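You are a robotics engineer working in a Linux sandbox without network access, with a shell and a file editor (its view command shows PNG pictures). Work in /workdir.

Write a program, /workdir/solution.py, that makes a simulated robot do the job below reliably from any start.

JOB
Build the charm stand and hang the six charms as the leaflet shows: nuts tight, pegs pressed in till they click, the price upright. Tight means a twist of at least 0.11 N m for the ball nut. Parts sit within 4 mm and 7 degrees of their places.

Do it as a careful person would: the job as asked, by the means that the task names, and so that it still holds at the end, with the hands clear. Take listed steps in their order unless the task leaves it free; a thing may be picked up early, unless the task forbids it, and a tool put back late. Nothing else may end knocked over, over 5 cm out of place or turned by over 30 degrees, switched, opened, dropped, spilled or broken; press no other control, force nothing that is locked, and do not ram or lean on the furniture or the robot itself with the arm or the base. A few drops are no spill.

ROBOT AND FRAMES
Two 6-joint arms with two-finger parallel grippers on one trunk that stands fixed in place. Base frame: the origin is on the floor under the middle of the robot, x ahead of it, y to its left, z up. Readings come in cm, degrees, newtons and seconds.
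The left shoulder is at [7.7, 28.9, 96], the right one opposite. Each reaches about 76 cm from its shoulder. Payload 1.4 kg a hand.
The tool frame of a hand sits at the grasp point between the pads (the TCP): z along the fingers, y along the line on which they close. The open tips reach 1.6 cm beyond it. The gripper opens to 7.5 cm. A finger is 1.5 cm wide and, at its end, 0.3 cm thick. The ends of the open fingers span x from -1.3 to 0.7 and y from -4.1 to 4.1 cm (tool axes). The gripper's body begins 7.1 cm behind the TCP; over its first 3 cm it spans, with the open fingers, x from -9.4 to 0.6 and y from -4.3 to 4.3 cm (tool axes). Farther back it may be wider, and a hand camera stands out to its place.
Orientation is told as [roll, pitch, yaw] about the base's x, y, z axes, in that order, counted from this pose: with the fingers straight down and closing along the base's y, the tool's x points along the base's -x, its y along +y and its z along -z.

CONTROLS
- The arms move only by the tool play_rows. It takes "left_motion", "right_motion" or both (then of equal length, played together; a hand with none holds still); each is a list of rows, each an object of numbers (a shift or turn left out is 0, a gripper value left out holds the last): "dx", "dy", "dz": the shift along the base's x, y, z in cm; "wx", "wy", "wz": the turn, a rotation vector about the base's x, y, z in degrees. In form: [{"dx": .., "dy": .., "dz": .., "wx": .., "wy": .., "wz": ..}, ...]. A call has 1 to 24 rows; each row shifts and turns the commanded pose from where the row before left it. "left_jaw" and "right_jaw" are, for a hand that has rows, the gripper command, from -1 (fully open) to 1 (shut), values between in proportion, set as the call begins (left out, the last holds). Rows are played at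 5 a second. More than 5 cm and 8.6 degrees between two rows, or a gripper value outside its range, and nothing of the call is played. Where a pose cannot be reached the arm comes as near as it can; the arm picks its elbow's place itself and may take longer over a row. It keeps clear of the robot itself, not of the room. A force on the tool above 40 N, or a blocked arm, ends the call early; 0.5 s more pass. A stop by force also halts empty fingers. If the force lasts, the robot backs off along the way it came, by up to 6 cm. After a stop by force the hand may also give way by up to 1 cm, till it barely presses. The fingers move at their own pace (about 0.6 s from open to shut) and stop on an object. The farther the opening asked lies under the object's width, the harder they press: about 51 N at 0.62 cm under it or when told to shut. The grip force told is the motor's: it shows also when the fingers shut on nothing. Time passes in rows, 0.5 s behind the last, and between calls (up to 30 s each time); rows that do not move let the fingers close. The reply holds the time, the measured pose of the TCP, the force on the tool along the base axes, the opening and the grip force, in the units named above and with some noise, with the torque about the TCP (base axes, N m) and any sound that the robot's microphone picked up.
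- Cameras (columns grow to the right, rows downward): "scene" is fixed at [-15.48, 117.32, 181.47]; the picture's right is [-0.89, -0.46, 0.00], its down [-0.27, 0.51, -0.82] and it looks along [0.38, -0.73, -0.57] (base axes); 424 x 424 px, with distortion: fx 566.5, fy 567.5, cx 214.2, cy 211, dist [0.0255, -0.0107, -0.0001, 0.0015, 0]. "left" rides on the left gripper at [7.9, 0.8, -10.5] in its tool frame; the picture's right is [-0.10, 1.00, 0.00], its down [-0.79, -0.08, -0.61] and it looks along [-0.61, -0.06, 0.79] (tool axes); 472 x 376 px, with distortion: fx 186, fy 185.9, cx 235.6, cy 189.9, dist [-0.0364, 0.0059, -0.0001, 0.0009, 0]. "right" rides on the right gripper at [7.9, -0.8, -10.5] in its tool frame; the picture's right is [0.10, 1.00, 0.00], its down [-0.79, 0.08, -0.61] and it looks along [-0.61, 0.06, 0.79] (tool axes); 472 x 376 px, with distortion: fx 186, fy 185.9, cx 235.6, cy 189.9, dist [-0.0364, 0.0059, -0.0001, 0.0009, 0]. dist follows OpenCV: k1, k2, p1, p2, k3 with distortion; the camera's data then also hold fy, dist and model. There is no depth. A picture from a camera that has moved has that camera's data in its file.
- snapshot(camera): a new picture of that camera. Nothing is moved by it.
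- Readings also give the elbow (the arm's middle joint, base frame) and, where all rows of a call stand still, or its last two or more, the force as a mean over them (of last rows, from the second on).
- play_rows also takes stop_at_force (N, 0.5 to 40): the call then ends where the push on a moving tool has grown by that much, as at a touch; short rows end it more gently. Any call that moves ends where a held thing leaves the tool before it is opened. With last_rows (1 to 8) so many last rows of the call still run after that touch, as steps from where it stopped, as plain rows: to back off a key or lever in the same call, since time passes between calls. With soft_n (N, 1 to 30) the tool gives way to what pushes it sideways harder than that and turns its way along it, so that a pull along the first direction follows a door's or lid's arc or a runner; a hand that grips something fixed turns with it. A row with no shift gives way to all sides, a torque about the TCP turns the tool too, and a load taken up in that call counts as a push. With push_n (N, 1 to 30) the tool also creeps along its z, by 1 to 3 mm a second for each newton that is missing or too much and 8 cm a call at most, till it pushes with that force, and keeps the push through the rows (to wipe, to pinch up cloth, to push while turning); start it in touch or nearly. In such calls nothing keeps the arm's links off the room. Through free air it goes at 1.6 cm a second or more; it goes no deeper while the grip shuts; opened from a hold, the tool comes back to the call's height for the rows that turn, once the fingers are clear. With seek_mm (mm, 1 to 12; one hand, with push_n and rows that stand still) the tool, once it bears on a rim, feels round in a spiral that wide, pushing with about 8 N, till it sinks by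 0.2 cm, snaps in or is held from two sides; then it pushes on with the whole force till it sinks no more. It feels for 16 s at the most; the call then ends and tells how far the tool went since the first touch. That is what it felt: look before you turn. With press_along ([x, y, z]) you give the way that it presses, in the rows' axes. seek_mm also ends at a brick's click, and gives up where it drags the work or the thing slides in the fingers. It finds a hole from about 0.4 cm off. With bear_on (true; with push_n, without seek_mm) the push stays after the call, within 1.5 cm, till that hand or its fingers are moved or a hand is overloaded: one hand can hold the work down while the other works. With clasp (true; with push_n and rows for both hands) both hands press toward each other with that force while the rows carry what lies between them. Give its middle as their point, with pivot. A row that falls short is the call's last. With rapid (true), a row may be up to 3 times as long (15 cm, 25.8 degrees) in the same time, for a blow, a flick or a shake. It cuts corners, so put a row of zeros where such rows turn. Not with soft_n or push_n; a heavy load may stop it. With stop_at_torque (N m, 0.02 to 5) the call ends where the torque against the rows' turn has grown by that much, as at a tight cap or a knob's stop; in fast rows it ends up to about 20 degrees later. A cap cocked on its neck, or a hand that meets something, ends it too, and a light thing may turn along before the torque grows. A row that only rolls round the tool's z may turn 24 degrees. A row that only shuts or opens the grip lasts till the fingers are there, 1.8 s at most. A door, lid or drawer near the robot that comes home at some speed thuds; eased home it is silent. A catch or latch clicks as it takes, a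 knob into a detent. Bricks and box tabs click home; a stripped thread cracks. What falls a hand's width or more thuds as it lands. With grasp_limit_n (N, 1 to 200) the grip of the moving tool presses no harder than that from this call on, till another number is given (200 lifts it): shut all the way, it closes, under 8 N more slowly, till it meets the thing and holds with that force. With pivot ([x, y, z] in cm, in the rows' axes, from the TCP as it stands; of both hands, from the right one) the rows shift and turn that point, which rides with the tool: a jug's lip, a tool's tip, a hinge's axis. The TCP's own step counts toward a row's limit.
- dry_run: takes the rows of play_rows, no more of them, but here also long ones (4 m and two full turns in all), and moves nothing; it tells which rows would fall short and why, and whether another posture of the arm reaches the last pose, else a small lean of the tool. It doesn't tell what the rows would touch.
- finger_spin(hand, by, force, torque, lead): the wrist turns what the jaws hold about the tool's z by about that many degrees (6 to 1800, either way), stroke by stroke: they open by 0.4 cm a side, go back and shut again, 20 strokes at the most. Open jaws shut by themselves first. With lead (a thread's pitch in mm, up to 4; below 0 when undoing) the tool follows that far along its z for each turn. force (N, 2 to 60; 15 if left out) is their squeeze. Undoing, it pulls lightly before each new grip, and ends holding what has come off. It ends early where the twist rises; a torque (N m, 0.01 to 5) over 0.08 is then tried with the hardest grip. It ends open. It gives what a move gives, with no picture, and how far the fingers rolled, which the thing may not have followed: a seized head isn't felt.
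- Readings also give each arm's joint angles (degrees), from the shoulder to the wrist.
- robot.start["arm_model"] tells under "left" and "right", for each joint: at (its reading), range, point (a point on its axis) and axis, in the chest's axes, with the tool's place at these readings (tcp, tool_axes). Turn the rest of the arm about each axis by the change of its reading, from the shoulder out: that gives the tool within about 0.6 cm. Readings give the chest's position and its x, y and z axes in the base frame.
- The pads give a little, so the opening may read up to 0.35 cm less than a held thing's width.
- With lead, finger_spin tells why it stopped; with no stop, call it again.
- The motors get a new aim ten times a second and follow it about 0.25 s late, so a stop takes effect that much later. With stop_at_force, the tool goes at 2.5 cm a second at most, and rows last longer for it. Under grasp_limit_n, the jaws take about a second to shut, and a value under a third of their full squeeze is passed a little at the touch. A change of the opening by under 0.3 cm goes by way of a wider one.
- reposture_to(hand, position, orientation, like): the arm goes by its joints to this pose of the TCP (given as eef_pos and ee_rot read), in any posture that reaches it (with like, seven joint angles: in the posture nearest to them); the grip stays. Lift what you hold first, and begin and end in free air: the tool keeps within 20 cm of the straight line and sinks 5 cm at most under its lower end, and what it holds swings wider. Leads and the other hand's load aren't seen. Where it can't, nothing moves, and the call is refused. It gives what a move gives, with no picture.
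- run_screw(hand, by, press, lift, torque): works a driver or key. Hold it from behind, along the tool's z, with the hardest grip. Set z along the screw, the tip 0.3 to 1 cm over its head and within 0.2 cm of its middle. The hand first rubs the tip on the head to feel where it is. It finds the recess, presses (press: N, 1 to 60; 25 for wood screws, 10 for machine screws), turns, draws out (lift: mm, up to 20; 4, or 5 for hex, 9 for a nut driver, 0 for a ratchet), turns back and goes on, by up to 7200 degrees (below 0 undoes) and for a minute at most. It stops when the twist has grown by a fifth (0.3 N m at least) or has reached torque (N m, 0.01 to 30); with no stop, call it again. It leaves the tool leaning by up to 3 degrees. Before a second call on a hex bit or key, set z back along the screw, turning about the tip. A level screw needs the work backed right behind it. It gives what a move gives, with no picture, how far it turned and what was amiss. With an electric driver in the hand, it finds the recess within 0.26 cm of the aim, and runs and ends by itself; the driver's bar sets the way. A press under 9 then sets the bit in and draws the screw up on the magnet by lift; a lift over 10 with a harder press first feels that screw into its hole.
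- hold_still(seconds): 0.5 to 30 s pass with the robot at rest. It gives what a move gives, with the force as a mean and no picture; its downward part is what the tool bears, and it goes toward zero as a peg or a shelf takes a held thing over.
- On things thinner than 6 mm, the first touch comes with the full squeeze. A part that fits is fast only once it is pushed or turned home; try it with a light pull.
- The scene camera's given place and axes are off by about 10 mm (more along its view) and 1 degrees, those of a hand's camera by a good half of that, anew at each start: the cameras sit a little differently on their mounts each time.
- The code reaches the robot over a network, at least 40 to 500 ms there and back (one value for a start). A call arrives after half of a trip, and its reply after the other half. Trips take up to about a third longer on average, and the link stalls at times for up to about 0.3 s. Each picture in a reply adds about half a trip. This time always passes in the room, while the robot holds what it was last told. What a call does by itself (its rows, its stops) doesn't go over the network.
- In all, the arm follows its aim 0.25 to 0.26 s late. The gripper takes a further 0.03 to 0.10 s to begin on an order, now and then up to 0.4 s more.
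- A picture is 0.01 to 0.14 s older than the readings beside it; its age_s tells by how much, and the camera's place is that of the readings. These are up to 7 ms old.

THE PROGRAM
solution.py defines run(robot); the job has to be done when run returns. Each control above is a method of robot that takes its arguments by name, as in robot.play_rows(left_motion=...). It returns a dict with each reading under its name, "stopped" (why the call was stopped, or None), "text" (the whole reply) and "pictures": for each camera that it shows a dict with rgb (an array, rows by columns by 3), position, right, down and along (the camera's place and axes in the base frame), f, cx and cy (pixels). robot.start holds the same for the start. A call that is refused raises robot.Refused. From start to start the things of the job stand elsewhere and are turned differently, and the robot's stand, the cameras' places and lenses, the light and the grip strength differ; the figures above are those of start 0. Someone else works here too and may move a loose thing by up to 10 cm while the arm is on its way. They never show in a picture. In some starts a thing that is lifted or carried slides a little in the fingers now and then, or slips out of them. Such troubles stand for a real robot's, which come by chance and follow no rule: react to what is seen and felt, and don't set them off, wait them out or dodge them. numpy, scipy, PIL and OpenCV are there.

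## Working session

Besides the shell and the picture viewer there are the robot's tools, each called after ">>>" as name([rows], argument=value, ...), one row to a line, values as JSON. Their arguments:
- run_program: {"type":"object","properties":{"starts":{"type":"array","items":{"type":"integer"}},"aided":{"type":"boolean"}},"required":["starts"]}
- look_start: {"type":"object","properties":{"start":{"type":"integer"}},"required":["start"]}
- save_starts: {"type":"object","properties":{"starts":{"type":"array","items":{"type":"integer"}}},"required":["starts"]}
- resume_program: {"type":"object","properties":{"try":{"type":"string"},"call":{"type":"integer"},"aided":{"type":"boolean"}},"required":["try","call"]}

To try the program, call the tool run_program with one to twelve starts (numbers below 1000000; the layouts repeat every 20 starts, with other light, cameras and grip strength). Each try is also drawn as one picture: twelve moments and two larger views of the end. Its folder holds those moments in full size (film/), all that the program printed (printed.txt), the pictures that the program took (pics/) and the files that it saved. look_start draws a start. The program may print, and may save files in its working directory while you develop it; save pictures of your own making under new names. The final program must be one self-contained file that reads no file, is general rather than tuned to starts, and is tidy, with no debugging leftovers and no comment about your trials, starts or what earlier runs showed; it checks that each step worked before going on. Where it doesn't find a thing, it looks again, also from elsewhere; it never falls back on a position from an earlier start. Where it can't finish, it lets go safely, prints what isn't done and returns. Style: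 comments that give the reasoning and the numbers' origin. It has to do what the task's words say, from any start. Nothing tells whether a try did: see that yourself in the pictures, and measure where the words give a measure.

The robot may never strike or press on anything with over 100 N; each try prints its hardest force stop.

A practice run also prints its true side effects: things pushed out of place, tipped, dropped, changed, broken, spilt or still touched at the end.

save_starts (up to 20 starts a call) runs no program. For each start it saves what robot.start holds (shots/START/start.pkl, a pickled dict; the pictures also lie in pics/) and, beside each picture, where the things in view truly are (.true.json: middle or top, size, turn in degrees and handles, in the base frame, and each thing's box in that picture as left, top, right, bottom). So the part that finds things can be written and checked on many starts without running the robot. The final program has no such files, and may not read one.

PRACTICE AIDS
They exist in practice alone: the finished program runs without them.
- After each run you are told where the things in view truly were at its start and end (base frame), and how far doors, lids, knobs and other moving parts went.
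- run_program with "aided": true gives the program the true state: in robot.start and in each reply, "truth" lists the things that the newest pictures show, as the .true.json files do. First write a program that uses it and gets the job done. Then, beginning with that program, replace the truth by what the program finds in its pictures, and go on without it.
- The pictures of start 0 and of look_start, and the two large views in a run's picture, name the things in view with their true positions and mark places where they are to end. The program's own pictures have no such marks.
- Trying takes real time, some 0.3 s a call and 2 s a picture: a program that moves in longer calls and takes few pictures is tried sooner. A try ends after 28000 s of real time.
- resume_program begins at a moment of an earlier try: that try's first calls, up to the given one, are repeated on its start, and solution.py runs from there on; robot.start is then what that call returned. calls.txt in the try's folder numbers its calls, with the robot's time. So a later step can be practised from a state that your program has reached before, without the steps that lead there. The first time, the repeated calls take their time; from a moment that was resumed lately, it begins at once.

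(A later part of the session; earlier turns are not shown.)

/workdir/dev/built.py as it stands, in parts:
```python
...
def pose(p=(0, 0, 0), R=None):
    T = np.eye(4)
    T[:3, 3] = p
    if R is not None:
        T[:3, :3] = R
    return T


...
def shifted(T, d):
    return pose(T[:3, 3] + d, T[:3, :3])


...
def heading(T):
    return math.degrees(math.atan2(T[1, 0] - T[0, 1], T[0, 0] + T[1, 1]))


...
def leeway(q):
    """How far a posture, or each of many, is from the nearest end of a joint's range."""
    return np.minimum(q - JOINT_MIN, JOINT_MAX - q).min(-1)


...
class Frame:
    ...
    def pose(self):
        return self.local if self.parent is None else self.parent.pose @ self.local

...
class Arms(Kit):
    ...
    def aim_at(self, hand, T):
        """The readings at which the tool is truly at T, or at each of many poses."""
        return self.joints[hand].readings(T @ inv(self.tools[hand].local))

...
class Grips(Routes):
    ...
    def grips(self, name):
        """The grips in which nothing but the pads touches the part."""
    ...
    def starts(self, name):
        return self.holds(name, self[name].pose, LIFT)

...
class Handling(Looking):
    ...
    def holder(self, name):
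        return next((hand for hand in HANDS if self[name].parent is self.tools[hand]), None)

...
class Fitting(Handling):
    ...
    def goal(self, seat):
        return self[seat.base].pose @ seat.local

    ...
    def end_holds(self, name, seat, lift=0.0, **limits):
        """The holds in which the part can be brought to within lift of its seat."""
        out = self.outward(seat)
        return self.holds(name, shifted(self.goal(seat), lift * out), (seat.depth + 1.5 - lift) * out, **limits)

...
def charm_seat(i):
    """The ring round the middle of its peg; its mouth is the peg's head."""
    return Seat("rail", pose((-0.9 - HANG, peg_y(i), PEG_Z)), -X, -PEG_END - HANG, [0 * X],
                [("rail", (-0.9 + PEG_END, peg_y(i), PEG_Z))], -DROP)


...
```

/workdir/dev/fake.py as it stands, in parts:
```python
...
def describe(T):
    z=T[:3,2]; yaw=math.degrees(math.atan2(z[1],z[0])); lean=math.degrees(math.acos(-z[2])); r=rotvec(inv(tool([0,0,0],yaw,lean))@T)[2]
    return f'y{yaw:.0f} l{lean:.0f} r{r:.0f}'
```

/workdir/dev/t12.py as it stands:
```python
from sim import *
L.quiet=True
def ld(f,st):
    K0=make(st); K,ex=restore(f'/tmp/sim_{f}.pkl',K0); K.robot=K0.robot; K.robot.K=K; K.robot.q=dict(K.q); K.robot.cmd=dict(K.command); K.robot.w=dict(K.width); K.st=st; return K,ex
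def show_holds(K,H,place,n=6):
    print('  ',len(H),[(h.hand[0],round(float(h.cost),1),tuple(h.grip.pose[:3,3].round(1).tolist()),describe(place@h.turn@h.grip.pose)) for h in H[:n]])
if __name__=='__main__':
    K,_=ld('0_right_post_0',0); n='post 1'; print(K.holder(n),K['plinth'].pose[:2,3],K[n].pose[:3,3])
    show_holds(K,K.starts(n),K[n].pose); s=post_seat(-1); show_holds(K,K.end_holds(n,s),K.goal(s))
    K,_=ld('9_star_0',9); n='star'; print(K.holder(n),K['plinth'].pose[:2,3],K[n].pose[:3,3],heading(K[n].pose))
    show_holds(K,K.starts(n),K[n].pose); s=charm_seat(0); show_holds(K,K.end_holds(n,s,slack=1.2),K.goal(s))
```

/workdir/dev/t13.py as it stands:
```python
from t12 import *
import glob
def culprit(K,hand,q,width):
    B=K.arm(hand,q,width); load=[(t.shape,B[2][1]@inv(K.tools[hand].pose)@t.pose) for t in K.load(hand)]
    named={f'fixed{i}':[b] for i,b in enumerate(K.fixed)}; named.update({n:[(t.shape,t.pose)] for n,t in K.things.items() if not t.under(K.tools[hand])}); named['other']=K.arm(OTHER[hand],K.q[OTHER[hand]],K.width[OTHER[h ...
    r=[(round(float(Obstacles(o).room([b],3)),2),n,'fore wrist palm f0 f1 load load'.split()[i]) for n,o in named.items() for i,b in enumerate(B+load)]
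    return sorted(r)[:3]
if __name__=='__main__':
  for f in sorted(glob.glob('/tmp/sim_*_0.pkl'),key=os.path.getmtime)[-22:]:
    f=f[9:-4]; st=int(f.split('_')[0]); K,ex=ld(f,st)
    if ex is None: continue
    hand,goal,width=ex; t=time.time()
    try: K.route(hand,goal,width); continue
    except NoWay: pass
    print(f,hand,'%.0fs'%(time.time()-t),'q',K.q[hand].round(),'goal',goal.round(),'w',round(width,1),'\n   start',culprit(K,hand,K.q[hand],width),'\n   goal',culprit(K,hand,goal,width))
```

```bash
cd /workdir; cat src/75_fitting.py
```

```text
# ---------------------------------------------------------------- putting parts in

# Where a part goes: on which thing, its pose there, the way out and how deep it goes in.
# Each of its leading points, the tips, has a mouth: a point on some thing.
# Let go there, it settles by so much.
Seat = namedtuple("Seat", "base local out depth tips mouths settles", defaults=[0.0])
HOVER = 0.5
PITCH, THREAD = 0.1, 0.62  # the studs' M6 thread, and how far a nut goes on it
DROP = RING - 0.24 - 0.4  # a ring of 0.24 cm wire sinks by this much onto a peg of 0.4 cm radius
HANG = 1.8   # how far from the rail the leaflet shows the charms
CATCH = 0.1  # about how far off its middle a chamfered hole still takes a part


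class Fitting(Handling):
    """Brings a part to its seat and feels it in."""

    def goal(self, seat):
        return self[seat.base].pose @ seat.local

    def outward(self, seat):
        return self[seat.base].pose[:3, :3] @ seat.out

    def offsets(self, name, seat):
        """From each mouth to its tip."""
        return apply(self[name].pose, seat.tips) - [apply(self[thing].pose, point) for thing, point in seat.mouths]

    def heights(self, name, seat):
        return self.offsets(name, seat) @ self.outward(seat)

    def tool_for(self, name, seat, height, aside=0):
        """The tool's pose that has the tips that far before their mouths."""
        goal = self.goal(seat)
        mouths = [apply(self[thing].pose, point) for thing, point in seat.mouths]
        shift = np.mean(mouths - apply(goal, seat.tips), axis=0) + height * self.outward(seat) + aside
        return shifted(goal, shift) @ inv(self[name].local)

    def end_holds(self, name, seat, lift=0.0, **limits):
        """The holds in which the part can be brought to within lift of its seat."""
        out = self.outward(seat)
        return self.holds(name, shifted(self.goal(seat), lift * out), (seat.depth + 1.5 - lift) * out, **limits)

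    def fetch(self, name, seat, **limits):
        """Gets the part into a hand that can fit it, and returns that hold."""
        ends = self.end_holds(name, seat, **limits)
        # A grip with which the step has just failed is given up readily, a new one reluctantly.
        for bias in (4 * self.whim, -1, -5, -9, -99, -99):
            hand, fitting = self.holder(name), []
            if hand:
                starts = [Hold(0, hand, self.grip_on(name), np.eye(4), None)]
                if hand in limits.get("hands", HANDS):
                    fitting = self.end_holds(name, seat, **{**limits, "grips": [starts[0].grip], "hands": [hand]})
            else:
                starts = self.starts(name)
            start, change, place = self.chain_of(name, starts, ends + [end._replace(cost=end.cost + bias) for end in fitting])
            log("PLAN", name, start.hand, start.cost, start.grip.pose[:3, 3], start.grip.pose[:3, 2], type(change).__name__, [end.cost for end in fitting])  #D
            if not hand:
                self.pick(name, start)
            elif not change:
                self.relabel(name, inv(fitting[0].turn))
                return fitting[0]
            elif isinstance(change, Hold):
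                self.set_down(name, change, *place)
            else:
                self.hand_over(name, change, place)
        raise Failed("no grip for its place")

    def relabel(self, name, turn):
        """Counts a symmetric part as turned in itself."""
        thing, A = self[name], carry(inv(turn))
        thing.local = thing.local @ turn
        self.cov[thing.rows] = A @ self.cov[thing.rows]
        self.cov[:, thing.rows] = self.cov[:, thing.rows] @ A.T

    def tip_motions(self, name, seat):
        """How each tip moves with each joint."""
        hand = self.holder(name)
        _, points, axes = self.joints[hand].links(self.q[hand])
        return [np.radians(np.cross(axes, tip - points)).T for tip in apply(self[name].pose, seat.tips)]

    def landing(self, name, seat, error):
        """Where the tips will meet their mouths, and how that changes with each joint.

        From above they come by the shoulder alone, which is the smoothest joint."""
        out, motions, places = self.outward(seat), [], []
        for J, offset in zip(self.tip_motions(name, seat), self.offsets(name, seat) - error):
            way = J[:, 1] if out[2] > 0.7 else out
            project = np.eye(3) - np.outer(way, out) / (way @ out)
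            motions.append(project @ J)
            places.append(project @ offset)
        return np.vstack(motions), np.array(places)

    def line_up(self, name, seat, height, error, within=0.06):
        """Inches the tips in line with their mouths, and that far before them."""
        hand, out = self.holder(name), self.outward(seat)
        # The height matters less. A degree of tilt matters as much as 0.3 mm, and more on a long part.
        weight = max(0.03, 0.006 * self[name].shape.solids[0][2])
        for attempt in range(10):
            J, places = self.landing(name, seat, error)
            high = (self.offsets(name, seat) - error) @ out - height
            log("    line", places.ravel(), high)  #D
            J = np.vstack([J, 0.3 * out @ self.tip_motions(name, seat), weight * jacobian(hand, self.q[hand])[3:]])
            tilt = weight * rotvec(self[name].pose @ inv(self.goal(seat)))
            step = surest_step(J, np.hstack([places.ravel(), 0.3 * high, tilt]), self.q[hand])
            lined = np.linalg.norm(places, axis=1).max() < within * (1 + attempt / 6)
            if not step.any() or lined and -0.25 < high.mean() < (0.5 if out[2] > 0.7 else 0.2) and norm(tilt) < 0.15:
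                return
            self.inch(hand, step)

    def dip(self, name, seat, by):
        """Lowers the part by the shoulder, with the other joints braced against the touch."""
        hand, J = self.holder(name), np.mean(self.tip_motions(name, seat), axis=0)
        self.inch(hand, np.eye(6)[1] * by / -J[2, 1], -0.5 * np.tanh(J[2] / 0.1))

    def bear_down(self, name, seat, error):
        """Lowers the tips to 0.7 cm past their mouths, or till they bear on the rims with a newton, and rubs them there."""
        told = (self.offsets(name, seat) - error)[:, 2].max()
        for _ in range(3):
            # Tips that are still high may only have been held back by the shoulder's friction.
            step = told + 0.7 + 0.5 * max((self.offsets(name, seat) - error)[:, 2].max() - 0.1, 0) * (told < 0)
            if step < 0.12:
                break
            self.dip(name, seat, step)
            told = -0.7
        self.wiggle(self.holder(name))

    def guesses(self, name, seat, count=500):
        """Errors that the estimate of the tips may have, most of all along each camera's sight."""
        thing = self[name]
        J = np.vstack([thing.pose[:3, :3] @ (carry(pose(-np.asarray(tip))) @ self.relative(self[base], thing))[:3]
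                       for tip, (base, _) in zip(seat.tips, seat.mouths)])
        errors = self.random.multivariate_normal(np.zeros(len(J)), 0.5 * J @ self.cov @ J.T, count).reshape(count, -1, 3)
        sights = unit([apply(thing.pose, seat.tips).mean(0) - eye.pose[:3, 3] for eye in self.eyes.values()])
        return errors + self.random.normal(size=(count, 1, 5)) @ np.vstack([0.11 * sights, 0.06 * np.eye(3)])

    def bring(self, name, seat, height):
        """Carries the part to that far before its opening."""
        hand, before = self.holder(name), self.goal(seat)
        self.travel(hand, self.tool_for(name, seat, height))
        self.feel(name)
        self.look(hand)
        self.exits[hand] = (seat.depth + 1) * self.outward(seat)
        if gap(before, self.goal(seat))[0] > 1.5:
            raise Failed("the stand has been moved")

    def hover(self, name, seat):
        """Brings the part to its opening, and the other hand's camera to where it sees that best."""
        other = OTHER[self.holder(name)]
        self.bring(name, seat, 1.8)
        self.watch(other, self[name], self[seat.base], seat.tips)
        self.look(other)

    def review(self, name, seat, by=0.1):
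        """Looks with both cameras at a part that may have pushed the stand by that much, and returns its offsets."""
        self.feel(name)
        self.jostle(self[seat.mouths[0][0]], by)
        self.loosen(name, 0.25)
        self.glance()
        return self.offsets(name, seat)

    def peck(self, name, seat, error):
        """Lowers the tips past their mouths. Returns which went in; unless all did, it rises again."""
        self.bear_down(name, seat, error)
        offsets = self.review(name, seat)
        # A part that sticks in the mouth looks much like one on the rim, so that gets a second nudge.
        if -0.42 < (offsets - error)[:, 2].max() < -0.15:
            self.dip(name, seat, 0.5)
            self.wiggle(self.holder(name))
            offsets = self.review(name, seat)
        sunk = ((offsets - error)[:, 2] < -0.36) & (np.linalg.norm(offsets[:, :2], axis=1) < 0.9)
        if not sunk.all():
            self.dip(name, seat, -HOVER - 0.2)
            self.rest()
        return sunk, offsets

    def enter(self, name, seat, probe):
        """Probes with the part until it goes into its opening, and returns how far aside it then seems to be.

        Each miss rules out the errors with which it would have gone in, and tells the rim's height.
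        After three misses the other hand looks from elsewhere."""
        hand, out = self.holder(name), self.outward(seat)

        def chance(misses):
            """That a tip goes in when it lands so far off."""
            return np.exp(-0.5 * (np.linalg.norm(np.cross(misses, out), axis=-1) / CATCH) ** 2)

        self.move(hand, self.tool_for(name, seat, HOVER + 0.2))
        for attempt in range(9):
            if attempt in (3, 6):
                self.doubt(self[name], [0.15, 0.15, 0.15, 0, 0, 0])
                self.watch(OTHER[hand], self[name], self[seat.base], seat.tips, anew=True)
                self.look(OTHER[hand])
            if attempt % 3 == 0:
                self.glance()
                errors = self.guesses(name, seat)
                odds, near = np.ones(len(errors)), chance(errors[:, None] - errors).min(-1)
            best = near[(near @ odds).argmax()] * odds
            error = np.tensordot(best / best.sum(), errors, 1)
            self.line_up(name, seat, HOVER, error)
            log("  lined", self.offsets(name, seat).ravel(), self.uncertainty(self[name], self[seat.base], seat.tips[0])[:3], "elbow", self.q[hand][2])  #D
            landing = self.landing(name, seat, error)[1] + error
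            sunk, offsets = probe(name, seat, error)
            log("PECK", name, attempt, sunk, error.ravel(), offsets.ravel(), truth(name.split()[0])[:2])  #D
            if sunk.all():
                return offsets.mean(0) - (offsets.mean(0) @ out) * out
            caught = chance(landing - errors)
            odds *= np.where(sunk, caught + 0.05, 1 - 0.8 * caught).prod(1)
            odds *= np.exp(-0.5 * (((offsets - errors) @ out)[:, ~sunk].min(1) / (0.06 * (1 + attempt % 3))) ** 2) + 0.01
        raise Failed("it doesn't go in")

    def let_go(self, name, seat, hold, slack=GAP, short=0.0):
        """Leaves the part that far short of its seat, draws the hand away and sees whether the part has stayed."""
        self.homes[name] = seat.local
        self.put(name, self[seat.base], shifted(seat.local, short * seat.out), SEATED)
        self.leave(hold.hand, hold.approach, slack)
        self.doubt(self[name], np.r_[np.abs(seat.out) * 0.3, 0, 0, 0])
        self.glance()
        log("PLACED", name, self[name].seen, self[name].agreement, (inv(seat.local) @ self[name].local)[:3, 3], rotvec(inv(seat.local) @ self[name].local), truth(name.split()[0])[:2], truth("plinth"))  #D
        self.rest()
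        if self[name].seen > 15 and self[name].agreement < 0.2 and kind_of(name) != "peg":
            del self.homes[name]
            self.forget(name)
            raise Failed("it hasn't stayed")

    def shows(self, name, base, local):
        """Whether a close look finds a part at that pose; if so, it is entered there."""
        thing = self.put(name, base, local, [0.3, 0.3, 0.1, 1, 1, 1] if base else 0.5 * ON_TABLE)
        for hand in sorted(HANDS, key=lambda hand: norm(thing.pose[:3, 3] - arm_base(hand))):
            self.watch(hand, thing, self.root(thing), [0 * X])
            self.look(hand)
            log("  SHOWS", name, base and base.name, thing.seen, thing.agreement)  #D
            if thing.seen > 15:
                break
        # Straight edges are found easily, on other things too, so more of them have to agree.
        if thing.seen > 8 and thing.agreement > (0.35 if kind_of(name) in ("nut", "peg", "charm") else 0.65):
            return True
        self.forget(name)
        return False

    def find(self, name, seat):
        """Looks for a part that has got away: in its seat, and where it came from."""
        if seat and self.shows(name, self[seat.base], shifted(seat.local, seat.settles * Z)):
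            self.homes[name] = shifted(seat.local, min(seat.settles, 0) * Z)
        elif not self.shows(name, *self.origins[name]):
            raise Failed(f"the {name} is lost")

    def sink(self, name, seat, hold, aside):
        """Lowers a part that has entered, with a light push at the end. Its weight does the last millimetres."""
        self.move(hold.hand, self.tool_for(name, seat, -seat.depth, aside), pace=0.5, free=False)
        for _ in range(2):
            self.push({hold.hand: (-3 * self.outward(seat), apply(self[name].pose, seat.tips).mean(0))})
            heights = self.review(name, seat, 0.15)[:, 2]
            log("  sunk", heights + seat.depth)  #D
            if heights.max() < 0.45 - seat.depth:
                return self.let_go(name, seat, hold)
            self.wiggle(hold.hand)
        raise Failed("it sticks")

    def tilted(self, seat, side, angle):
        """The seats of a part's two tips when it is tilted by an angle, so that the one on that side leads."""
        order = (0, 1) if side == "left" else (1, 0)
        tilt = turned(seat.local, (order[0] - order[1]) * angle * X, seat.local[:3, 3])
        return [seat._replace(local=tilt, tips=[seat.tips[k]], mouths=[seat.mouths[k]]) for k in order]

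    def install(self, name, seat):
        hold = self.fetch(name, seat)
        self.hover(name, seat)
        self.sink(name, seat, hold, self.enter(name, seat, self.peck))

    def bridge(self, name, seat):
        """Both studs are seldom met at once, so the rail is tilted and goes on one after the other."""
        hold = self.fetch(name, seat)
        ends = self.tilted(seat, OTHER[hold.hand], 2.8)  # by 1.4 cm over its length
        self.hover(name, ends[0])
        self.enter(name, ends[0], self.peck)
        # The first post now leans wherever the rail goes.
        post = ends[0].mouths[0][0]
        home = self.homes.pop(post)
        try:
            self.doubt(self[post], 1.5 * WOBBLE.sum(0))
            self.watch(OTHER[hold.hand], self[name], self[seat.base], ends[1].tips)
            aside = self.enter(name, ends[1], self.peck)
        finally:
            self.homes[post] = home
        self.rest()
        self.sink(name, seat, hold, aside)

    def slot_in(self, name, seat):
        """The slot is only 1 mm longer than the board, so one corner goes in first, and then against the slot's end."""
        hold = self.fetch(name, seat)
        corner = self.tilted(seat, hold.hand, 6)[0]
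        (base, end), = corner.mouths
        inward = -np.sign(end[1]) * Y
        corner = corner._replace(mouths=[(base, end + 0.6 * inward)])
        self.hover(name, corner)
        aside = self.enter(name, corner, self.peck)
        # Aiming 0.7 cm past the end presses on it with about a newton, too little to move the stand.
        inward = self[base].pose[:3, :3] @ inward
        aside = aside - (aside @ inward + 0.7) * inward
        self.move(hold.hand, self.tool_for(name, corner, -0.5, aside - 0.6 * inward), pace=0.3, free=False)
        self.sink(name, seat, hold, aside)


def post_seat(side):
    hole = (POST_X, side * POST_Y, PLINTH_TOP)
    return Seat("plinth", pose(hole), Z, TENON, [-TENON * Z], [("plinth", hole)])


def rail_seat(left, right):
    return Seat("plinth", pose((POST_X, 0, PLINTH_TOP + POST)), Z, STUD, [POST_Y * Y, -POST_Y * Y],
                [(post, (POST + STUD) * Z) for post in (left, right)])


def nut_seat(side):
    stud = (0, side * POST_Y, STUD)
    return Seat("rail", pose((0, side * POST_Y, RAIL_HEIGHT)), Z, STUD - RAIL_HEIGHT, [0 * Z], [("rail", stud)], THREAD)


def price_seat():
    return Seat("plinth", pose((SLOT_X, 0, PLINTH_TOP - SLOT_DEPTH)), Z, SLOT_DEPTH, [3 * Y, -3 * Y],
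                [("plinth", (SLOT_X, y, PLINTH_TOP)) for y in (3, -3)])


def peg_seat(i):
    hole = (-0.9, peg_y(i), PEG_Z)
    return Seat("rail", pose(hole), -X, PIN, [PIN * X], [("rail", hole)])


def charm_seat(i):
    """The ring round the middle of its peg; its mouth is the peg's head."""
    return Seat("rail", pose((-0.9 - HANG, peg_y(i), PEG_Z)), -X, -PEG_END - HANG, [0 * X],
                [("rail", (-0.9 + PEG_END, peg_y(i), PEG_Z))], -DROP)


def header_seat():
    return Seat("rail", pose(RAIL_HEIGHT * Z), Z, DOWEL, [(0, y, -DOWEL) for y in (DOWEL_Y, -DOWEL_Y)],
                [("rail", (0, y, RAIL_HEIGHT)) for y in (DOWEL_Y, -DOWEL_Y)])
```

```bash
cd /workdir; cat src/80_nuts.py src/85_pegs.py; cat /tmp/s1.txt
```

```text
# ---------------------------------------------------------------- the nuts
# The studs are too far off for the fingers to point down at them, so finger_spin is of no use.
# The hand lies nearly level instead and swings round the stud like a spanner.

NUT_MIDDLE, NUT_WIDTH = 1.1 * Z, 2.6
TIGHT = 0.16  # N m, safely over the 0.11 that is asked for


class Nuts(Fitting):
    """Starts the nuts on their studs and screws them down."""

    def catch_thread(self, name, seat, error):
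        """Dips the nut onto the stud. If the thread has caught, the post follows a light pull."""
        self.bear_down(name, seat, error)
        low, before = self.review(name, seat), self[name].pose[2, 3]
        self.dip(name, seat, -0.7)
        self.jostle(self["rail"], 0.4)
        self.glance()
        rise = self[name].pose[2, 3] - before
        log("  pulled", low.ravel(), self.offsets(name, seat).ravel(), rise, truth("post"))  #D
        return (self.offsets(name, seat) - low)[:, 2] < rise / 2, low

    def start_nut(self, name, seat):
        hold = self.fetch(name, seat, lift=THREAD)
        self.hover(name, seat)
        self.enter(name, seat, self.catch_thread)
        self.dip(name, seat, 0.8)
        self.let_go(name, seat, hold, short=THREAD)

    def spanner(self, name, yaw):
        return tool(apply(self[name].pose, NUT_MIDDLE), yaw, 83) @ pose((-0.05, 0, -0.3))

    def sweep(self, name):
        """The hand and the two headings of the widest swing round a nut, up to 90 degrees."""
        others, best = self.obstacles(HANDS), (0, None, [])
        for hand in HANDS:
            run = []
            for yaw in range(-150, 131, 5):
                q = self.aim_at(hand, self.spanner(name, yaw))
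                run = run + [yaw] if leeway(q) > 12 and others.room(self.arm(hand, q, OPEN)[:3], 2) > 1.5 else []
                best = max(best, (len(run), hand, run), key=lambda found: found[0])
        count, hand, run = best
        if count < 5:
            raise Failed("out of reach")
        spare = max(run[-1] - run[0] - 90, 0) / 2
        return hand, run[-1] - spare, run[0] + spare

    def swing(self, hand, name, yaws, heights):
        """Commands that take the hand round the nut through these headings, at these heights over its grip."""
        poses = [shifted(self.spanner(name, yaw), height * Z) for yaw, height in np.broadcast(yaws, heights)]
        return self.lead(hand, self.straight(hand, poses), 4.4)[0]

    def steady(self, hand, name):
        """The stand would turn with a tight nut, so this hand holds the other post if it can reach that."""
        post = max(POSTS, key=lambda post: gap(self[post].pose, self[name].pose)[0])
        for hold in self.holds(post, self[post].pose, 0 * Z, hands=[hand])[:1]:
            self.grab(post, hold, 12)
            self.busy.add(hand)
            return hold
        self.park(hand)
        return None

    def tighten(self, name):
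        """Turns the nut clockwise until it is down and the twist has stopped the hand twice."""
        hand, first, last = self.sweep(name)
        nut, home = self[name], self.homes[name]
        steadying = self.steady(OTHER[hand], name)
        self.travel(hand, shifted(self.spanner(name, first), 2.5 * Z), NUT_WIDTH + GAP)
        self.exits[hand] = 2.5 * Z
        stops, misses, idle, sure = 0, 0, 0, False
        for stroke in range(45):
            if not sure or stroke % 3 == 0:
                self.look(hand)
            if gap(self.tools[hand].pose, self.spanner(name, first))[0] > 0.25:
                self.settle(hand, self.spanner(name, first), 0.25, 2)
            # So light a grip slips before the thread can strip, but only well over the twist that is needed.
            self.jaws(hand, 0, grasp_limit_n=16 + 2 * min(idle, 3))
            turn, stopped, height = 0.0, False, nut.local[2, 3] - home[2, 3]
            if abs(self.width[hand] - NUT_WIDTH) < 0.35:
                before = self.tools[hand].pose
                stopped = self.play({hand: self.swing(hand, name, np.linspace(first, last, 10)[1:], 0)}, 1, stop_at_torque=TIGHT)
                turn = -rotvec(self.tools[hand].pose @ inv(before))[2]
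            else:
                misses += 1
            log("STROKE", name, stroke, turn, stopped, self.width[hand], height, [(t[2], t[3]) for t in truth("nut")], truth("plinth"))  #D
            nut.local = shifted(home, max(height - PITCH * turn / 360, 0) * Z)
            stops += stopped and height < 0.15
            idle += height < 0.02 and turn > 0
            sure = turn > 0 and height > 0.08 and NUT_WIDTH - self.width[hand] < 0.25
            if stops > 1 or idle > 5 or misses > 5:
                break
            # The fingers open while the hand rests for three rows, and then go back over the rail.
            back = self.swing(hand, name, np.linspace(first - turn, first, 9)[[0, *range(9), 8]], [0.3, *[1.0] * 9, 0])
            self.play({hand: [self.q[hand] + self.lag[hand].mean(0)] * 3 + back}, 2, {hand: NUT_WIDTH + GAP})
            self.jostle(nut, 0.15 if sure else 0.3)
            self.doubt(nut, [0, 0, 0.015, 0, 0, 0])
        self.leave(hand, 2.5 * Z)
        if steadying:
            self.leave(steadying.hand, steadying.approach)
        self.look(hand)
        if stops < 2 and idle < 6:
            raise Failed("it doesn't get tight")
        self.put(name, self["rail"], home, SEATED * [1, 1, 1, 0, 0, 0])
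# ---------------------------------------------------------------- the pegs
# A peg clicks at 10 to 15 N, but the stand slides at 1.3 N. So the other hand lays its shut
# fingers over the rail's rear edge and presses back and down by as much as the peg is pushed.

PUSHES = (7, 14, 18, 23, 28)


def tilting(tilt):
    """A peg is held with the fingers as nearly along it as can be, and the hand tilted so far to its own side."""
    return lambda hand, poses: 3 * (1 - poses[..., 0, 2]) + 2 * np.abs(poses[..., 2, 1] + tilt * SIDE[hand])


def unhook(T):
    """The shift that takes the backing hand off the rail."""
    return 1.8 * Z - 1.5 * T[:3, 2]


class Pegs(Nuts):
    """Presses the pegs in."""

    def hook(self, name, seat, hand, T):
        """The cost, pose and point of touch of the hand that backs the rail, while hand has the peg home at T."""
        other, rail = OTHER[hand], self["rail"]
        presser = []
        for shift in (0 * X, (PIN + 1.5) * self.outward(seat)):
            presser += self.arm(hand, self.aim_at(hand, shifted(T, shift)), 3.4) + [(self[name].shape, shifted(self.goal(seat), shift))]
        presser, beam = Obstacles(presser), Obstacles([(rail.shape, rail.pose)])
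        things = Obstacles(self.fixed + [(t.shape, t.pose) for t in self.things.values() if t not in (rail, self[name])])
        found = []
        for aside, yaw, lean, roll in itertools.product(range(-1, 7), range(20, 71, 10), range(40, 71, 5), (-30, 0, 30)):
            edge = np.array([0.9, seat.local[1, 3] + SIDE[other] * aside, RAIL_HEIGHT])
            G = tool(edge, -SIDE[other] * yaw, lean, SIDE[other] * roll) @ pose((-0.7, 0, 0.3))
            spare = leeway(self.aim_at(other, rail.pose @ np.array([G, shifted(G, unhook(G))]))).min()
            if spare > 6:
                # A touch beside the peg turns the stand, and fingers that cross the edge steeply hold best.
                slope = math.degrees(math.atan2(-G[2, 2], G[0, 2]))
                found.append((0.7 * abs(aside) + 0.1 * abs(slope - 55) + 0.01 * abs(roll) + strain(spare), G, edge))
        for cost, G, edge in sorted(found, key=lambda f: f[0]):
            bodies = self.arm(other, self.aim_at(other, rail.pose @ G), 0)
            if presser.room(bodies, 2) > 1.3 and things.room(bodies) > 0.6 and beam.room(bodies[:3]) > 0.9:
                return cost, G, edge
        return np.inf, None, None

    def pressing(self, name, seat, hand, grips):
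        """The cost, and the hand's tilt, of pressing a peg into a hole in one of these grips while the other hand backs the rail."""
        for tilt in (0.8, 1.0, 0.4, 0.0):
            for end in self.end_holds(name, seat, hands=[hand], grips=grips, dislike=tilting(tilt))[:1]:
                cost = end.cost + self.hook(name, seat, hand, self.goal(seat) @ end.turn @ end.grip.pose)[0]
                if np.isfinite(cost):
                    return cost + abs(tilt - 0.8), tilt
        return 99.0, 0.0

    def next_hole(self):
        """The seat, peg, hand and tilt to go on with. A hand reaches only some pegs and holes, so all are shared out at once."""
        spare = [name for name in RACKS["peg rack"] if name not in self.homes]
        done = [T[1, 3] for name, T in self.homes.items() if kind_of(name) == "peg"]
        seats = [peg_seat(i) for i in range(6) if peg_y(i) not in done]
        picks = [[Hold(0, self.holder(name), self.grip_on(name), None, None)] if self.holder(name) else self.starts(name) for name in spare]
        grips = grips_of(sum(picks, []))
        fits = np.array([[self.pressing(spare[0], seat, hand, grips) for hand in HANDS] for seat in seats])
        # A peg that the hand can't reach has to be brought nearer by the other one.
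        takes = np.array([[min([hold.cost for hold in holds if hold.hand == hand], default=9) for hand in HANDS] for holds in picks])
        costs = fits[:, None, :, 0] + takes
        pairs = list(zip(*linear_sum_assignment(costs.min(2))))
        log("  peg plans", fits[..., 0].T.round(1).tolist(), takes.T.round(1).tolist())  #D
        # The outer holes come first, while the hands have most room.
        i, j = next((pair for pair in pairs if self.holder(spare[pair[1]])), max(pairs[0], pairs[-1], key=lambda pair: costs[pair].min()))
        k = costs[i, j].argmin()
        if costs[i, j, k] > 99:
            raise NoWay("out of reach")
        return seats[i], spare[j], HANDS[k], fits[i, k, 1]

    def press(self, name, seat):
        """Backs the rail and presses on the peg, harder and harder while it goes in. Returns whether it has clicked."""
        hand, rail = self.holder(name), self["rail"]
        other = OTHER[hand]
        before = self.offsets(name, seat)[0]
        _, G, edge = self.hook(name, seat, hand, self.tool_for(name, seat, -PIN))
        if G is None:
            raise Failed("no room to back the rail")
        if other not in self.exits:
            self.travel(other, shifted(rail.pose @ G, unhook(rail.pose @ G)), 0.01)
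            self.look(other)
            self.exits[other] = unhook(rail.pose @ G)
        self.settle(other, rail.pose @ G, 0.2, 2)
        self.jostle(rail, 0.3)
        self.sounds, postures = "", dict(self.q)
        for force in PUSHES:
            out = self.outward(seat)
            self.push({hand: (-force * out, apply(self[name].pose, PIN * X)),
                       other: (force * (out - Z), apply(rail.pose, edge))}, postures)
            if "snap" in self.sounds:
                log("  snapped", force)  #D
                break
            # A pin that has found its hole goes in by 0.5 cm at the first push, and doesn't skid.
            if force in PUSHES[::2]:
                moved = self.review(name, seat, 0.25)[0] - before
                log("  pressed", force, moved)  #D
                if norm(np.cross(moved, out)) > 0.65 or -moved @ out < (0.4 if force > PUSHES[0] else -0.1):
                    break
        self.ease(hand, other)
        return "snap" in self.sounds

    def poke(self, name, seat, error):
        """Rubs the pin on the rail, which rocks back at a touch, and presses. Only that tells whether it has found the hole."""
        hand, out = self.holder(name), self.outward(seat)
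        other = OTHER[hand]
        self.withdraw(hand, -((self.offsets(name, seat) - error)[0] @ out + 0.5) * out, 0.5)
        self.line_up(name, seat, min((self.offsets(name, seat) - error)[0] @ out, -0.35), error, 0.08)
        log("  touched", self.offsets(name, seat).ravel())  #D
        self.wiggle(hand, 0.4)
        offsets = self.review(name, seat, 0.4)
        log("  rubbed", offsets.ravel(), (offsets - error)[0] @ out, truth("rail"))  #D
        for _ in range(2):
            if self.press(name, seat):
                return np.array([True]), offsets
            # A pin that is partly in takes the rail along when it is drawn back.
            self.withdraw(hand, 1.3 * out, 0.5)
            drawn = self.review(name, seat, 0.5)[0] - offsets[0]
            log("  drawn", drawn)  #D
            if drawn @ out > 0.15:
                break
        else:
            self.flaws.append("a peg sticks in its hole, but hasn't clicked")
            return np.array([True]), offsets
        self.withdraw(other, self.exits.pop(other))
        self.jostle(self["plinth"], 0.4)
        self.rest()
        self.move(hand, self.tool_for(name, seat, 1.0))
        self.watch(other, self[name], self[seat.base], seat.tips, anew=True)
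        self.review(name, seat, 0.05)
        return np.array([False]), offsets

    def press_peg(self, count):
        """Sees to it that so many pegs are in."""
        if sum(kind_of(name) == "peg" for name in self.homes) >= count:
            return
        seat, name, hand, tilt = self.next_hole()
        hold = self.fetch(name, seat, hands=[hand], dislike=tilting(tilt))
        self.hover(name, seat)
        self.enter(name, seat, self.poke)
        self.let_go(name, seat, hold)
        self.put(name, self["rail"], seat.local, SEATED * 0.5)
        self.withdraw(OTHER[hand], self.exits.pop(OTHER[hand]))
        self.jostle(self["plinth"], 0.2)
```

```bash
cd /workdir/dev; cat > t30.py <<'E'
from t13 import *
K,ex=ld('12_house_0',12); n='house'
print('holder',K.holder(n),'plinth',K['plinth'].pose[:2,3],heading(K['plinth'].pose),'rack',K['charm rack'].pose[:2,3],heading(K['charm rack'].pose),'house',K[n].pose[:3,3], K[n].local[:3,3])
show_holds(K,K.starts(n),K[n].pose)
s=charm_seat(5)
for turn in (0,12,-12):
    a=s._replace(local=s.local@pose(R=rot(turn*Z)))
    show_holds(K,K.end_holds(n,a,slack=1.2),K.goal(a))
print([ (t.name,t.pose[:2,3].round()) for t in K.things.values() if t.parent is None or t.parent.name=='charm rack'])
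E
timeout 300 python3 t30.py; cat /tmp/s1.txt; cat top.py | head -40
```

```text
holder None plinth [60.22 -2.34] 3.191172552381059 rack [ 54.97 -26.7 ] 7.0262306200402085 house [ 63.6 -22.8  79.5] [9.05 2.81 5.5 ]
   0 []
   16 [('r', 0.6, (-0.5, 0.0, 0.3), 'y3 l50 r0'), ('r', 0.6, (0.5, 0.0, 0.3), 'y3 l50 r-0'), ('r', 0.8, (0.6, 0.0, 0.0), 'y3 l80 r-0'), ('r', 0.8, (-0.6, 0.0, 0.0), 'y3 l80 r-0'), ('r', 0.8, (0.6, 0.0, 0.2), 'y3 l60 r-0'), ('r', 0.8, (-0.6, 0.0, 0.2), 'y3 l60 r0')]
   8 [('r', 2.2, (-0.5, 0.0, 0.3), 'y15 l50 r0'), ('r', 2.2, (0.5, 0.0, 0.3), 'y15 l50 r0'), ('r', 2.5, (-0.6, 0.0, 0.2), 'y15 l60 r0'), ('r', 2.5, (0.6, 0.0, 0.2), 'y15 l60 r0'), ('r', 2.7, (-0.6, 0.0, 0.0), 'y15 l80 r-0'), ('r', 2.7, (0.6, 0.0, 0.0), 'y15 l80 r0')]
   8 [('r', 1.7, (-0.4, 0.0, 0.4), 'y-9 l40 r-0'), ('r', 1.7, (0.4, 0.0, 0.4), 'y-9 l40 r-0'), ('r', 2.2, (0.5, 0.0, 0.3), 'y-9 l50 r-0'), ('r', 2.2, (-0.5, 0.0, 0.3), 'y-9 l50 r-0'), ('r', 2.5, (-0.6, 0.0, 0.2), 'y-9 l60 r-0'), ('r', 2.5, (0.6, 0.0, 0.2), 'y-9 l60 r-0')]
[('plinth', array([60., -2.])), ('kit rack', array([49., 22.])), ('charm rack', array([ 55., -27.])), ('peg rack', array([50., -4.])), ('house', array([ 64., -23.]))]
"""top views: top.py STARTS -> v/a.png"""
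from sim import *
def top(K,label,sc=4.2):
    im=np.full((int(72*sc),int(112*sc),3),255,np.uint8); P=lambda p:np.int32(np.c_[(46-p[:,1])*sc,(86-p[:,0])*sc])
    for y in range(-60,50,10): cv2.line(im,*map(tuple,P(np.array([[14,y],[86,y]])).tolist()),(225,225,225) if y else (170,170,170))
    for x in range(20,90,10): cv2.line(im,*map(tuple,P(np.array([[x,-66],[x,46]])).tolist()),(225,225,225) if x!=50 else (170,170,170))
    for shape,T in [(t.shape,t.pose) for t in K.things.values()]+K.fixed[4:]:
        cv2.polylines(im,[cv2.convexHull(P(apply(T,shape.corners)))],True,(0,0,200) if shape is K['plinth'].shape else (60,60,60))
    for t in tr(K.st):
        if not any(k in t['name'] for k in ('charm','post','rail','nut','plinth','price','header')): p=P(np.array([t['centre']]))[0]; cv2.circle(im,tuple(p.tolist()),3,(200,0,0),-1); cv2.putText(im,t['name'][:12],tuple((p+4).tolist()),0,.35,(200,0,0))
    cv2.putText(im,label,(4,18),0,.7,(0,0,0),2); return im
if __name__=='__main__':
    L.quiet=True; ims=[]
    for st in map(int,sys.argv[1:]): K=make(st); K.st=st; ims.append(top(K,str(st)))
    sheet(ims,3,'/workdir/v/a.png')
```

```bash
cd /workdir/dev; cat > t30.py <<'E'
from t13 import *
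K,ex=ld('12_house_0',12); n='house'
place=K[n].pose
from collections import Counter
for grip in K.grips(n):
  for turn in SYMMETRY['charm']:
    T=place@turn@grip.pose
    for h in HANDS:
        q=K.aim_at(h,T); sp=min(leeway(q),leeway(K.aim_at(h,shifted(T,LIFT))))
        if sp>3:
            th=K.things.pop(n); c=culprit(K,h,q,grip.width+GAP); K.things[n]=th
            print(h,describe(T),round(grip.width,1),round(float(sp)),c[:2])
E
timeout 300 python3 t30.py; cat /tmp/s1.txt; cat ../src/55_routes.py
```

```text
right y7 l80 r0 2.8 15 [(-2.1, 'fixed2', 'palm'), (-0.98, 'charm rack', 'palm')]
right y7 l70 r0 2.8 34 [(-0.92, 'charm rack', 'palm'), (0.08, 'fixed2', 'palm')]
right y7 l60 r0 2.8 54 [(-0.09, 'rail', 'f0'), (0.25, 'rail', 'palm')]
right y7 l50 r0 2.8 67 [(-0.32, 'rail', 'f0'), (-0.0, 'rail', 'palm')]
right y7 l40 r0 2.8 52 [(-0.32, 'rail', 'f0'), (-0.05, 'rail', 'palm')]
right y7 l30 r0 2.8 29 [(-0.05, 'rail', 'palm'), (0.41, 'post 1', 'f0')]
right y7 l30 r0 2.8 29 [(-0.05, 'rail', 'palm'), (0.41, 'post 1', 'f0')]
right y7 l40 r-0 2.8 52 [(-0.32, 'rail', 'f0'), (-0.05, 'rail', 'palm')]
right y7 l50 r-0 2.8 67 [(-0.32, 'rail', 'f0'), (-0.0, 'rail', 'palm')]
right y7 l60 r-0 2.8 54 [(-0.09, 'rail', 'f0'), (0.25, 'rail', 'palm')]
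right y7 l70 r0 2.8 34 [(-0.92, 'charm rack', 'palm'), (0.08, 'fixed2', 'palm')]
right y7 l80 r-0 2.8 15 [(-2.1, 'fixed2', 'palm'), (-0.98, 'charm rack', 'palm')]
== 15 calls 390 looks 265 clock 1290 cpu 95: left post: l0.6 e66 | DRAW: plinth [ 66. -15.] 4 (9.4) -> [ 64. -15.] -2 (6.3) | right post: r2.0 e110 | rail: r1.6 HAND e59 e59 | DRAW: kit rack [52. 10.] 6 (0.8) -> [49.  9.] 12 (-3.2) | price: r0.7 e91 | DRAW: plinth [ 64. -15.] -2 (6.3) -> [ 64. -13.] -2 (5.6) | peg 1: hole 1 peg 3 tilt 0.8 plan 6.1 r2.6 e101 | peg 2: hole 6 peg 0 tilt 0.8 plan 5.5 l2.6 e38 ELBOW | peg 3: hole 5 peg 2 tilt 0.8 plan 3.3 l4.7 e61 | peg 4: hole 2 peg 4 tilt 0.8 plan 5.2 r2.6 e102 | peg 5: hole 3 peg 5 tilt 0.8 plan 7.1 r2.6 e109 | peg 6: hole 4 peg 1 tilt 0.8 plan 10.7 r2.6 e109 | star: r0.3 HAND HAND | flower: r0.3 | cloud: r0.3 | butterfly: r0.3 | tree: r0.3 HAND HAND | house: r0.3 | header: l1.1 HAND e101
# ---------------------------------------------------------------- keeping clear


PARKED = {"left": ((28, 35, 104), -25, 28), "right": ((28, -35, 104), 25, 28)}  # TCP, heading and lean
WALL = -51.0  # the nearest that the wall may be


class Obstacles:
    """Bodies, as (shape, pose) pairs, that stand still while others move among them."""

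    def __init__(self, bodies):
        self.points = np.vstack([apply(T, shape.skin) for shape, T in bodies])
        planes = [solid[0] @ inv(T) for shape, T in bodies for solid in shape.solids]
        self.firsts = np.cumsum([0] + [len(p) for p in planes[:-1]])
        self.planes = np.vstack(planes)

    def room(self, bodies, enough=1.0):
        """The least distance to other bodies, up to enough."""
        corners = np.vstack([apply(T, shape.corners) for shape, T in bodies])
        outside = self.planes[:, :3] @ corners.T + self.planes[:, 3:]
        least = min(enough, np.maximum.reduceat(outside, self.firsts).min())
        if least <= 0:
            return least
        points = self.points[((self.points > corners.min(0) - least) & (self.points < corners.max(0) + least)).all(1)]
        for shape, T in bodies if len(points) else ():
            local = apply(inv(T), points)
            for planes, middle, radius, _ in shape.solids:
                near = local[np.einsum("ij,ij->i", local - middle, local - middle) < (radius + least) ** 2]
                if len(near):
                    least = min(least, (planes[:, :3] @ near.T + planes[:, 3:]).max(0).min())
        return least


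def bare_box(lo, hi):
    """A solid so large that only its faces matter."""
    return Shape().solid(cuboid(lo, hi), spacing=500)


class Routes(Arms):
    """Moves that keep clear of the things, of the room and of the other arm."""

    def __init__(self, robot):
        super().__init__(robot)
        self.forearm = Shape().solid(cuboid((-3, -3.2, -3.5), (FORE, 3.2, 5)), spacing=2.5)
        self.wrist = Shape().solid(cuboid((-3.3, -3.3, -10), (9, 3.3, 3.3)), spacing=2.0)
        self.busy = set()  # the empty hands that have to stay where they are
        self.exits = {}    # for a hand that is close in among things, the shift that gets it out
        # The platform that the arms stand on and the mast on it, as dry_run tells them.
        self.fixed = [(bare_box((-40, -50, 0), (17, 50, 88)), np.eye(4)), (bare_box((-20, -8, 0), (-3, 8, 200)), np.eye(4))]
        self.furnish(np.eye(4), WALL)

    def furnish(self, room, wall):
        """Enters the table, and the wall at its right end, in the room's frame. A fingertip may brush the table."""
        self.fixed[2:] = [(bare_box((20, -150, 0), (150, 150, TABLE - 0.15)), room),
                          (bare_box((-50, -150, 0), (150, wall, 200)), room)]

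    def gripper(self, hand, T, width):
        fingers = [(finger.shape, T @ pose(s * width / 2 * Y)) for s, finger in zip((1, -1), self.fingers[hand])]
        return [(self.tools[hand].shape, T)] + fingers

    def arm(self, hand, q, width):
        """The bodies from the forearm to the fingers at the readings q."""
        T, points, axes = self.joints[hand].links(q)
        along, up = unit(points[3] - points[2]), unit(points[3] - points[4])
        return [(self.forearm, pose(points[2], np.column_stack([along, axes[2], np.cross(along, axes[2])]))),
                (self.wrist, pose(points[3], np.column_stack([np.cross(axes[2], up), axes[2], up]))),
                *self.gripper(hand, T @ self.tools[hand].local, width)]

    def load(self, hand):
        return [thing for thing in self.things.values() if thing.under(self.tools[hand])]

    def obstacles(self, hands, but=()):
        """Everything but these hands, what they carry and the things but."""
        moving = [self.tools[hand] for hand in hands] + list(but)
        bodies = [(thing.shape, thing.pose) for thing in self.things.values() if not any(map(thing.under, moving))]
        for hand in set(HANDS) - set(hands):
            bodies += self.arm(hand, self.q[hand], self.width[hand])
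        return Obstacles(self.fixed + bodies)

    def route(self, hand, goal, width):
        """A free way to a posture. The arm strays from the start, so it should get clear of things quickly."""
        obstacles = self.obstacles([hand])
        other = Obstacles(self.arm(OTHER[hand], self.q[OTHER[hand]], self.width[OTHER[hand]]))
        load = [(thing.shape, inv(self.tools[hand].pose) @ thing.pose) for thing in self.load(hand)]

        def room(q, enough):
            """The room to the things and to the other arm."""
            bodies = self.arm(hand, q, width)
            carried = [(shape, bodies[2][1] @ T) for shape, T in load]
            return np.array([obstacles.room(bodies + carried, enough), other.room(bodies, enough + 1.5)])

        out, back = [self.q[hand]], [goal]
        for steepness, scatter, steps in ((0.25, 0, 0), (0.15, 20, 0), (0.15, 20, 4), (0.1, 30, 4), (0.05, 30, 0)):
            # Where no straight way leads out of a tight place, small steps that gain the most room do.
            for end, _ in itertools.product((out, back), range(steps)):
                near = end[-1] + self.random.normal(size=(30, 6)) * [0.7, 0.7, 1.2, 2, 2, 2.5]
                near = near[leeway(near) > min(leeway(end[-1]), 2)]
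                end.append(max([end[-1], *near], key=lambda q: (room(q, 4.0) - [0, 1.5]).min()))
            way = self.shortest(hand, out[-1], back[-1], room, steepness, scatter)
            if way:
                log("  lenient route", steepness, steps) if scatter else None  #D
                return out[1:] + way + back[-2::-1]
        raise NoWay("no free way")

    def shortest(self, hand, start, goal, room, steepness, scatter):
        """The shortest way over places above and behind the two ends and scattered round them, or None."""
        def length(a, b):
            """About how far the fastest part of the hand goes."""
            move = jacobian(hand, (a + b) / 2) @ (b - a)
            return norm(move[:3]) + 0.25 * norm(move[3:]) + 0.1 * norm(b - a) + 1e-3

        def free(a, b):
            # The arm strays by up to a cm on the way, and the robot holds back a row that comes
            # near its other arm. Next to the ends, less room than that calls for has to do.
            total, done = length(a, b), 0.0
            first, last = room(a, 2.0), room(b, 2.0)
            least = np.min([first, last, first / 2, last / 2], 0) - 0.05
            while done < total:
                needed = np.minimum(first + steepness * done, last + steepness * (total - done)) - 0.3
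                spare = (room(a + (b - a) * done / total, 6.0) - np.clip(needed, least, [2.0, 3.2])).min()
                if spare < 0:
                    return False
                done += max(spare, 1.0)
            return True

        nodes = [start, goal]
        if free(*nodes):
            return [goal]
        for q in nodes[:2] + [(nodes[0] + goal) / 2]:
            T = self.joints[hand].links(q)[0]
            home = unit((arm_base(hand) - T[:3, 3]) * [1, 1, 0])
            backs = 0 * Z, -4 * T[:3, 2], -10 * T[:3, 2], 9 * home, 18 * home
            nodes += [self.aim_at(hand, shifted(T, back + up * Z)) for back in backs for up in (0, 4, 9, 17)][1:]
            nodes += [q + step for step in self.random.normal(size=(scatter, 6)) * [8, 8, 12, 15, 12, 20] - [0, 8, 0, 0, 0, 0]]
        nodes += list(self.random.uniform([-10, -20, 70, 0, 60, -90], [40, 30, 120, 70, 120, 90], (12, 6)))
        least = np.min([[1.0, 2.0], room(nodes[0], 2.0), room(goal, 2.0)], 0)
        nodes = nodes[:2] + [q for q in nodes[2:] if leeway(q) > 0 and (room(q, 2.0) > least).all()]
        costs = np.zeros((len(nodes), len(nodes)))
        for i, j in itertools.combinations(range(len(nodes)), 2):
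            costs[i, j] = costs[j, i] = length(nodes[i], nodes[j]) + 3
        checked = set()
        for _ in range(250):
            towards = dijkstra(costs, indices=1, return_predecessors=True)[1]
            if towards[0] < 0:
                break
            way = [0]
            while way[-1] != 1:
                way.append(towards[way[-1]])
            for i, j in zip(way, way[1:]):
                if (i, j) not in checked and not free(nodes[i], nodes[j]):
                    costs[i, j] = costs[j, i] = 0
                    break
                checked.add((i, j))
            else:
                return [nodes[i] for i in way[1:]]
        return None

    def park(self, hand):
        if gap(self.tools[hand].pose, tool(*PARKED[hand]))[0] > 4:
            self.glide({hand: self.route(hand, self.aim_at(hand, tool(*PARKED[hand])), self.width[hand])})

    def travel(self, hand, T, opening=None):
        """Takes a hand to T through free air; an empty hand that is in the way makes room."""
        goal, other = self.aim_at(hand, T), OTHER[hand]
        if leeway(goal) < 0:
            raise NoWay("out of reach")
        if not self.load(other) and other not in self.busy:
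            idle = Obstacles(self.arm(other, self.q[other], OPEN))
            if any(idle.room(self.arm(hand, goal + share * (self.q[hand] - goal), OPEN), 5) < 5 for share in np.arange(0, 0.9, 0.2)):
                self.park(other)
        # The fingers open on the way only if they have room for it from the start.
        opening = opening and min(opening, OPEN)
        early = opening and (opening < self.width[hand] or self.obstacles([hand]).room(self.arm(hand, self.q[hand], opening), 2) > 1.5)
        way = self.route(hand, goal, max(self.width[hand], opening if early else 0))
        self.exits.pop(hand, None)
        self.glide({hand: way}, openings={hand: opening} if early else None)
        if gap(self.tools[hand].pose, T)[0] > 1.5:
            self.resync(hand)
            self.glide({hand: [goal]}, 1.2)
        if opening and not early:
            self.jaws(hand, opening)
```

```bash
cd /workdir/dev; timeout 300 python3 top.py 4 5 15 18 3 11; cat /tmp/s1.txt | cut -c1-1200
```

```text
== 15 calls 390 looks 265 clock 1290 cpu 95: left post: l0.6 e66 | DRAW: plinth [ 66. -15.] 4 (9.4) -> [ 64. -15.] -2 (6.3) | right post: r2.0 e110 | rail: r1.6 HAND e59 e59 | DRAW: kit rack [52. 10.] 6 (0.8) -> [49.  9.] 12 (-3.2) | price: r0.7 e91 | DRAW: plinth [ 64. -15.] -2 (6.3) -> [ 64. -13.] -2 (5.6) | peg 1: hole 1 peg 3 tilt 0.8 plan 6.1 r2.6 e101 | peg 2: hole 6 peg 0 tilt 0.8 plan 5.5 l2.6 e38 ELBOW | peg 3: hole 5 peg 2 tilt 0.8 plan 3.3 l4.7 e61 | peg 4: hole 2 peg 4 tilt 0.8 plan 5.2 r2.6 e102 | peg 5: hole 3 peg 5 tilt 0.8 plan 7.1 r2.6 e109 | peg 6: hole 4 peg 1 tilt 0.8 plan 10.7 r2.6 e109 | star: r0.3 HAND HAND | flower: r0.3 | cloud: r0.3 | butterfly: r0.3 | tree: r0.3 HAND HAND | house: r0.3 | header: l1.1 HAND e101
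```

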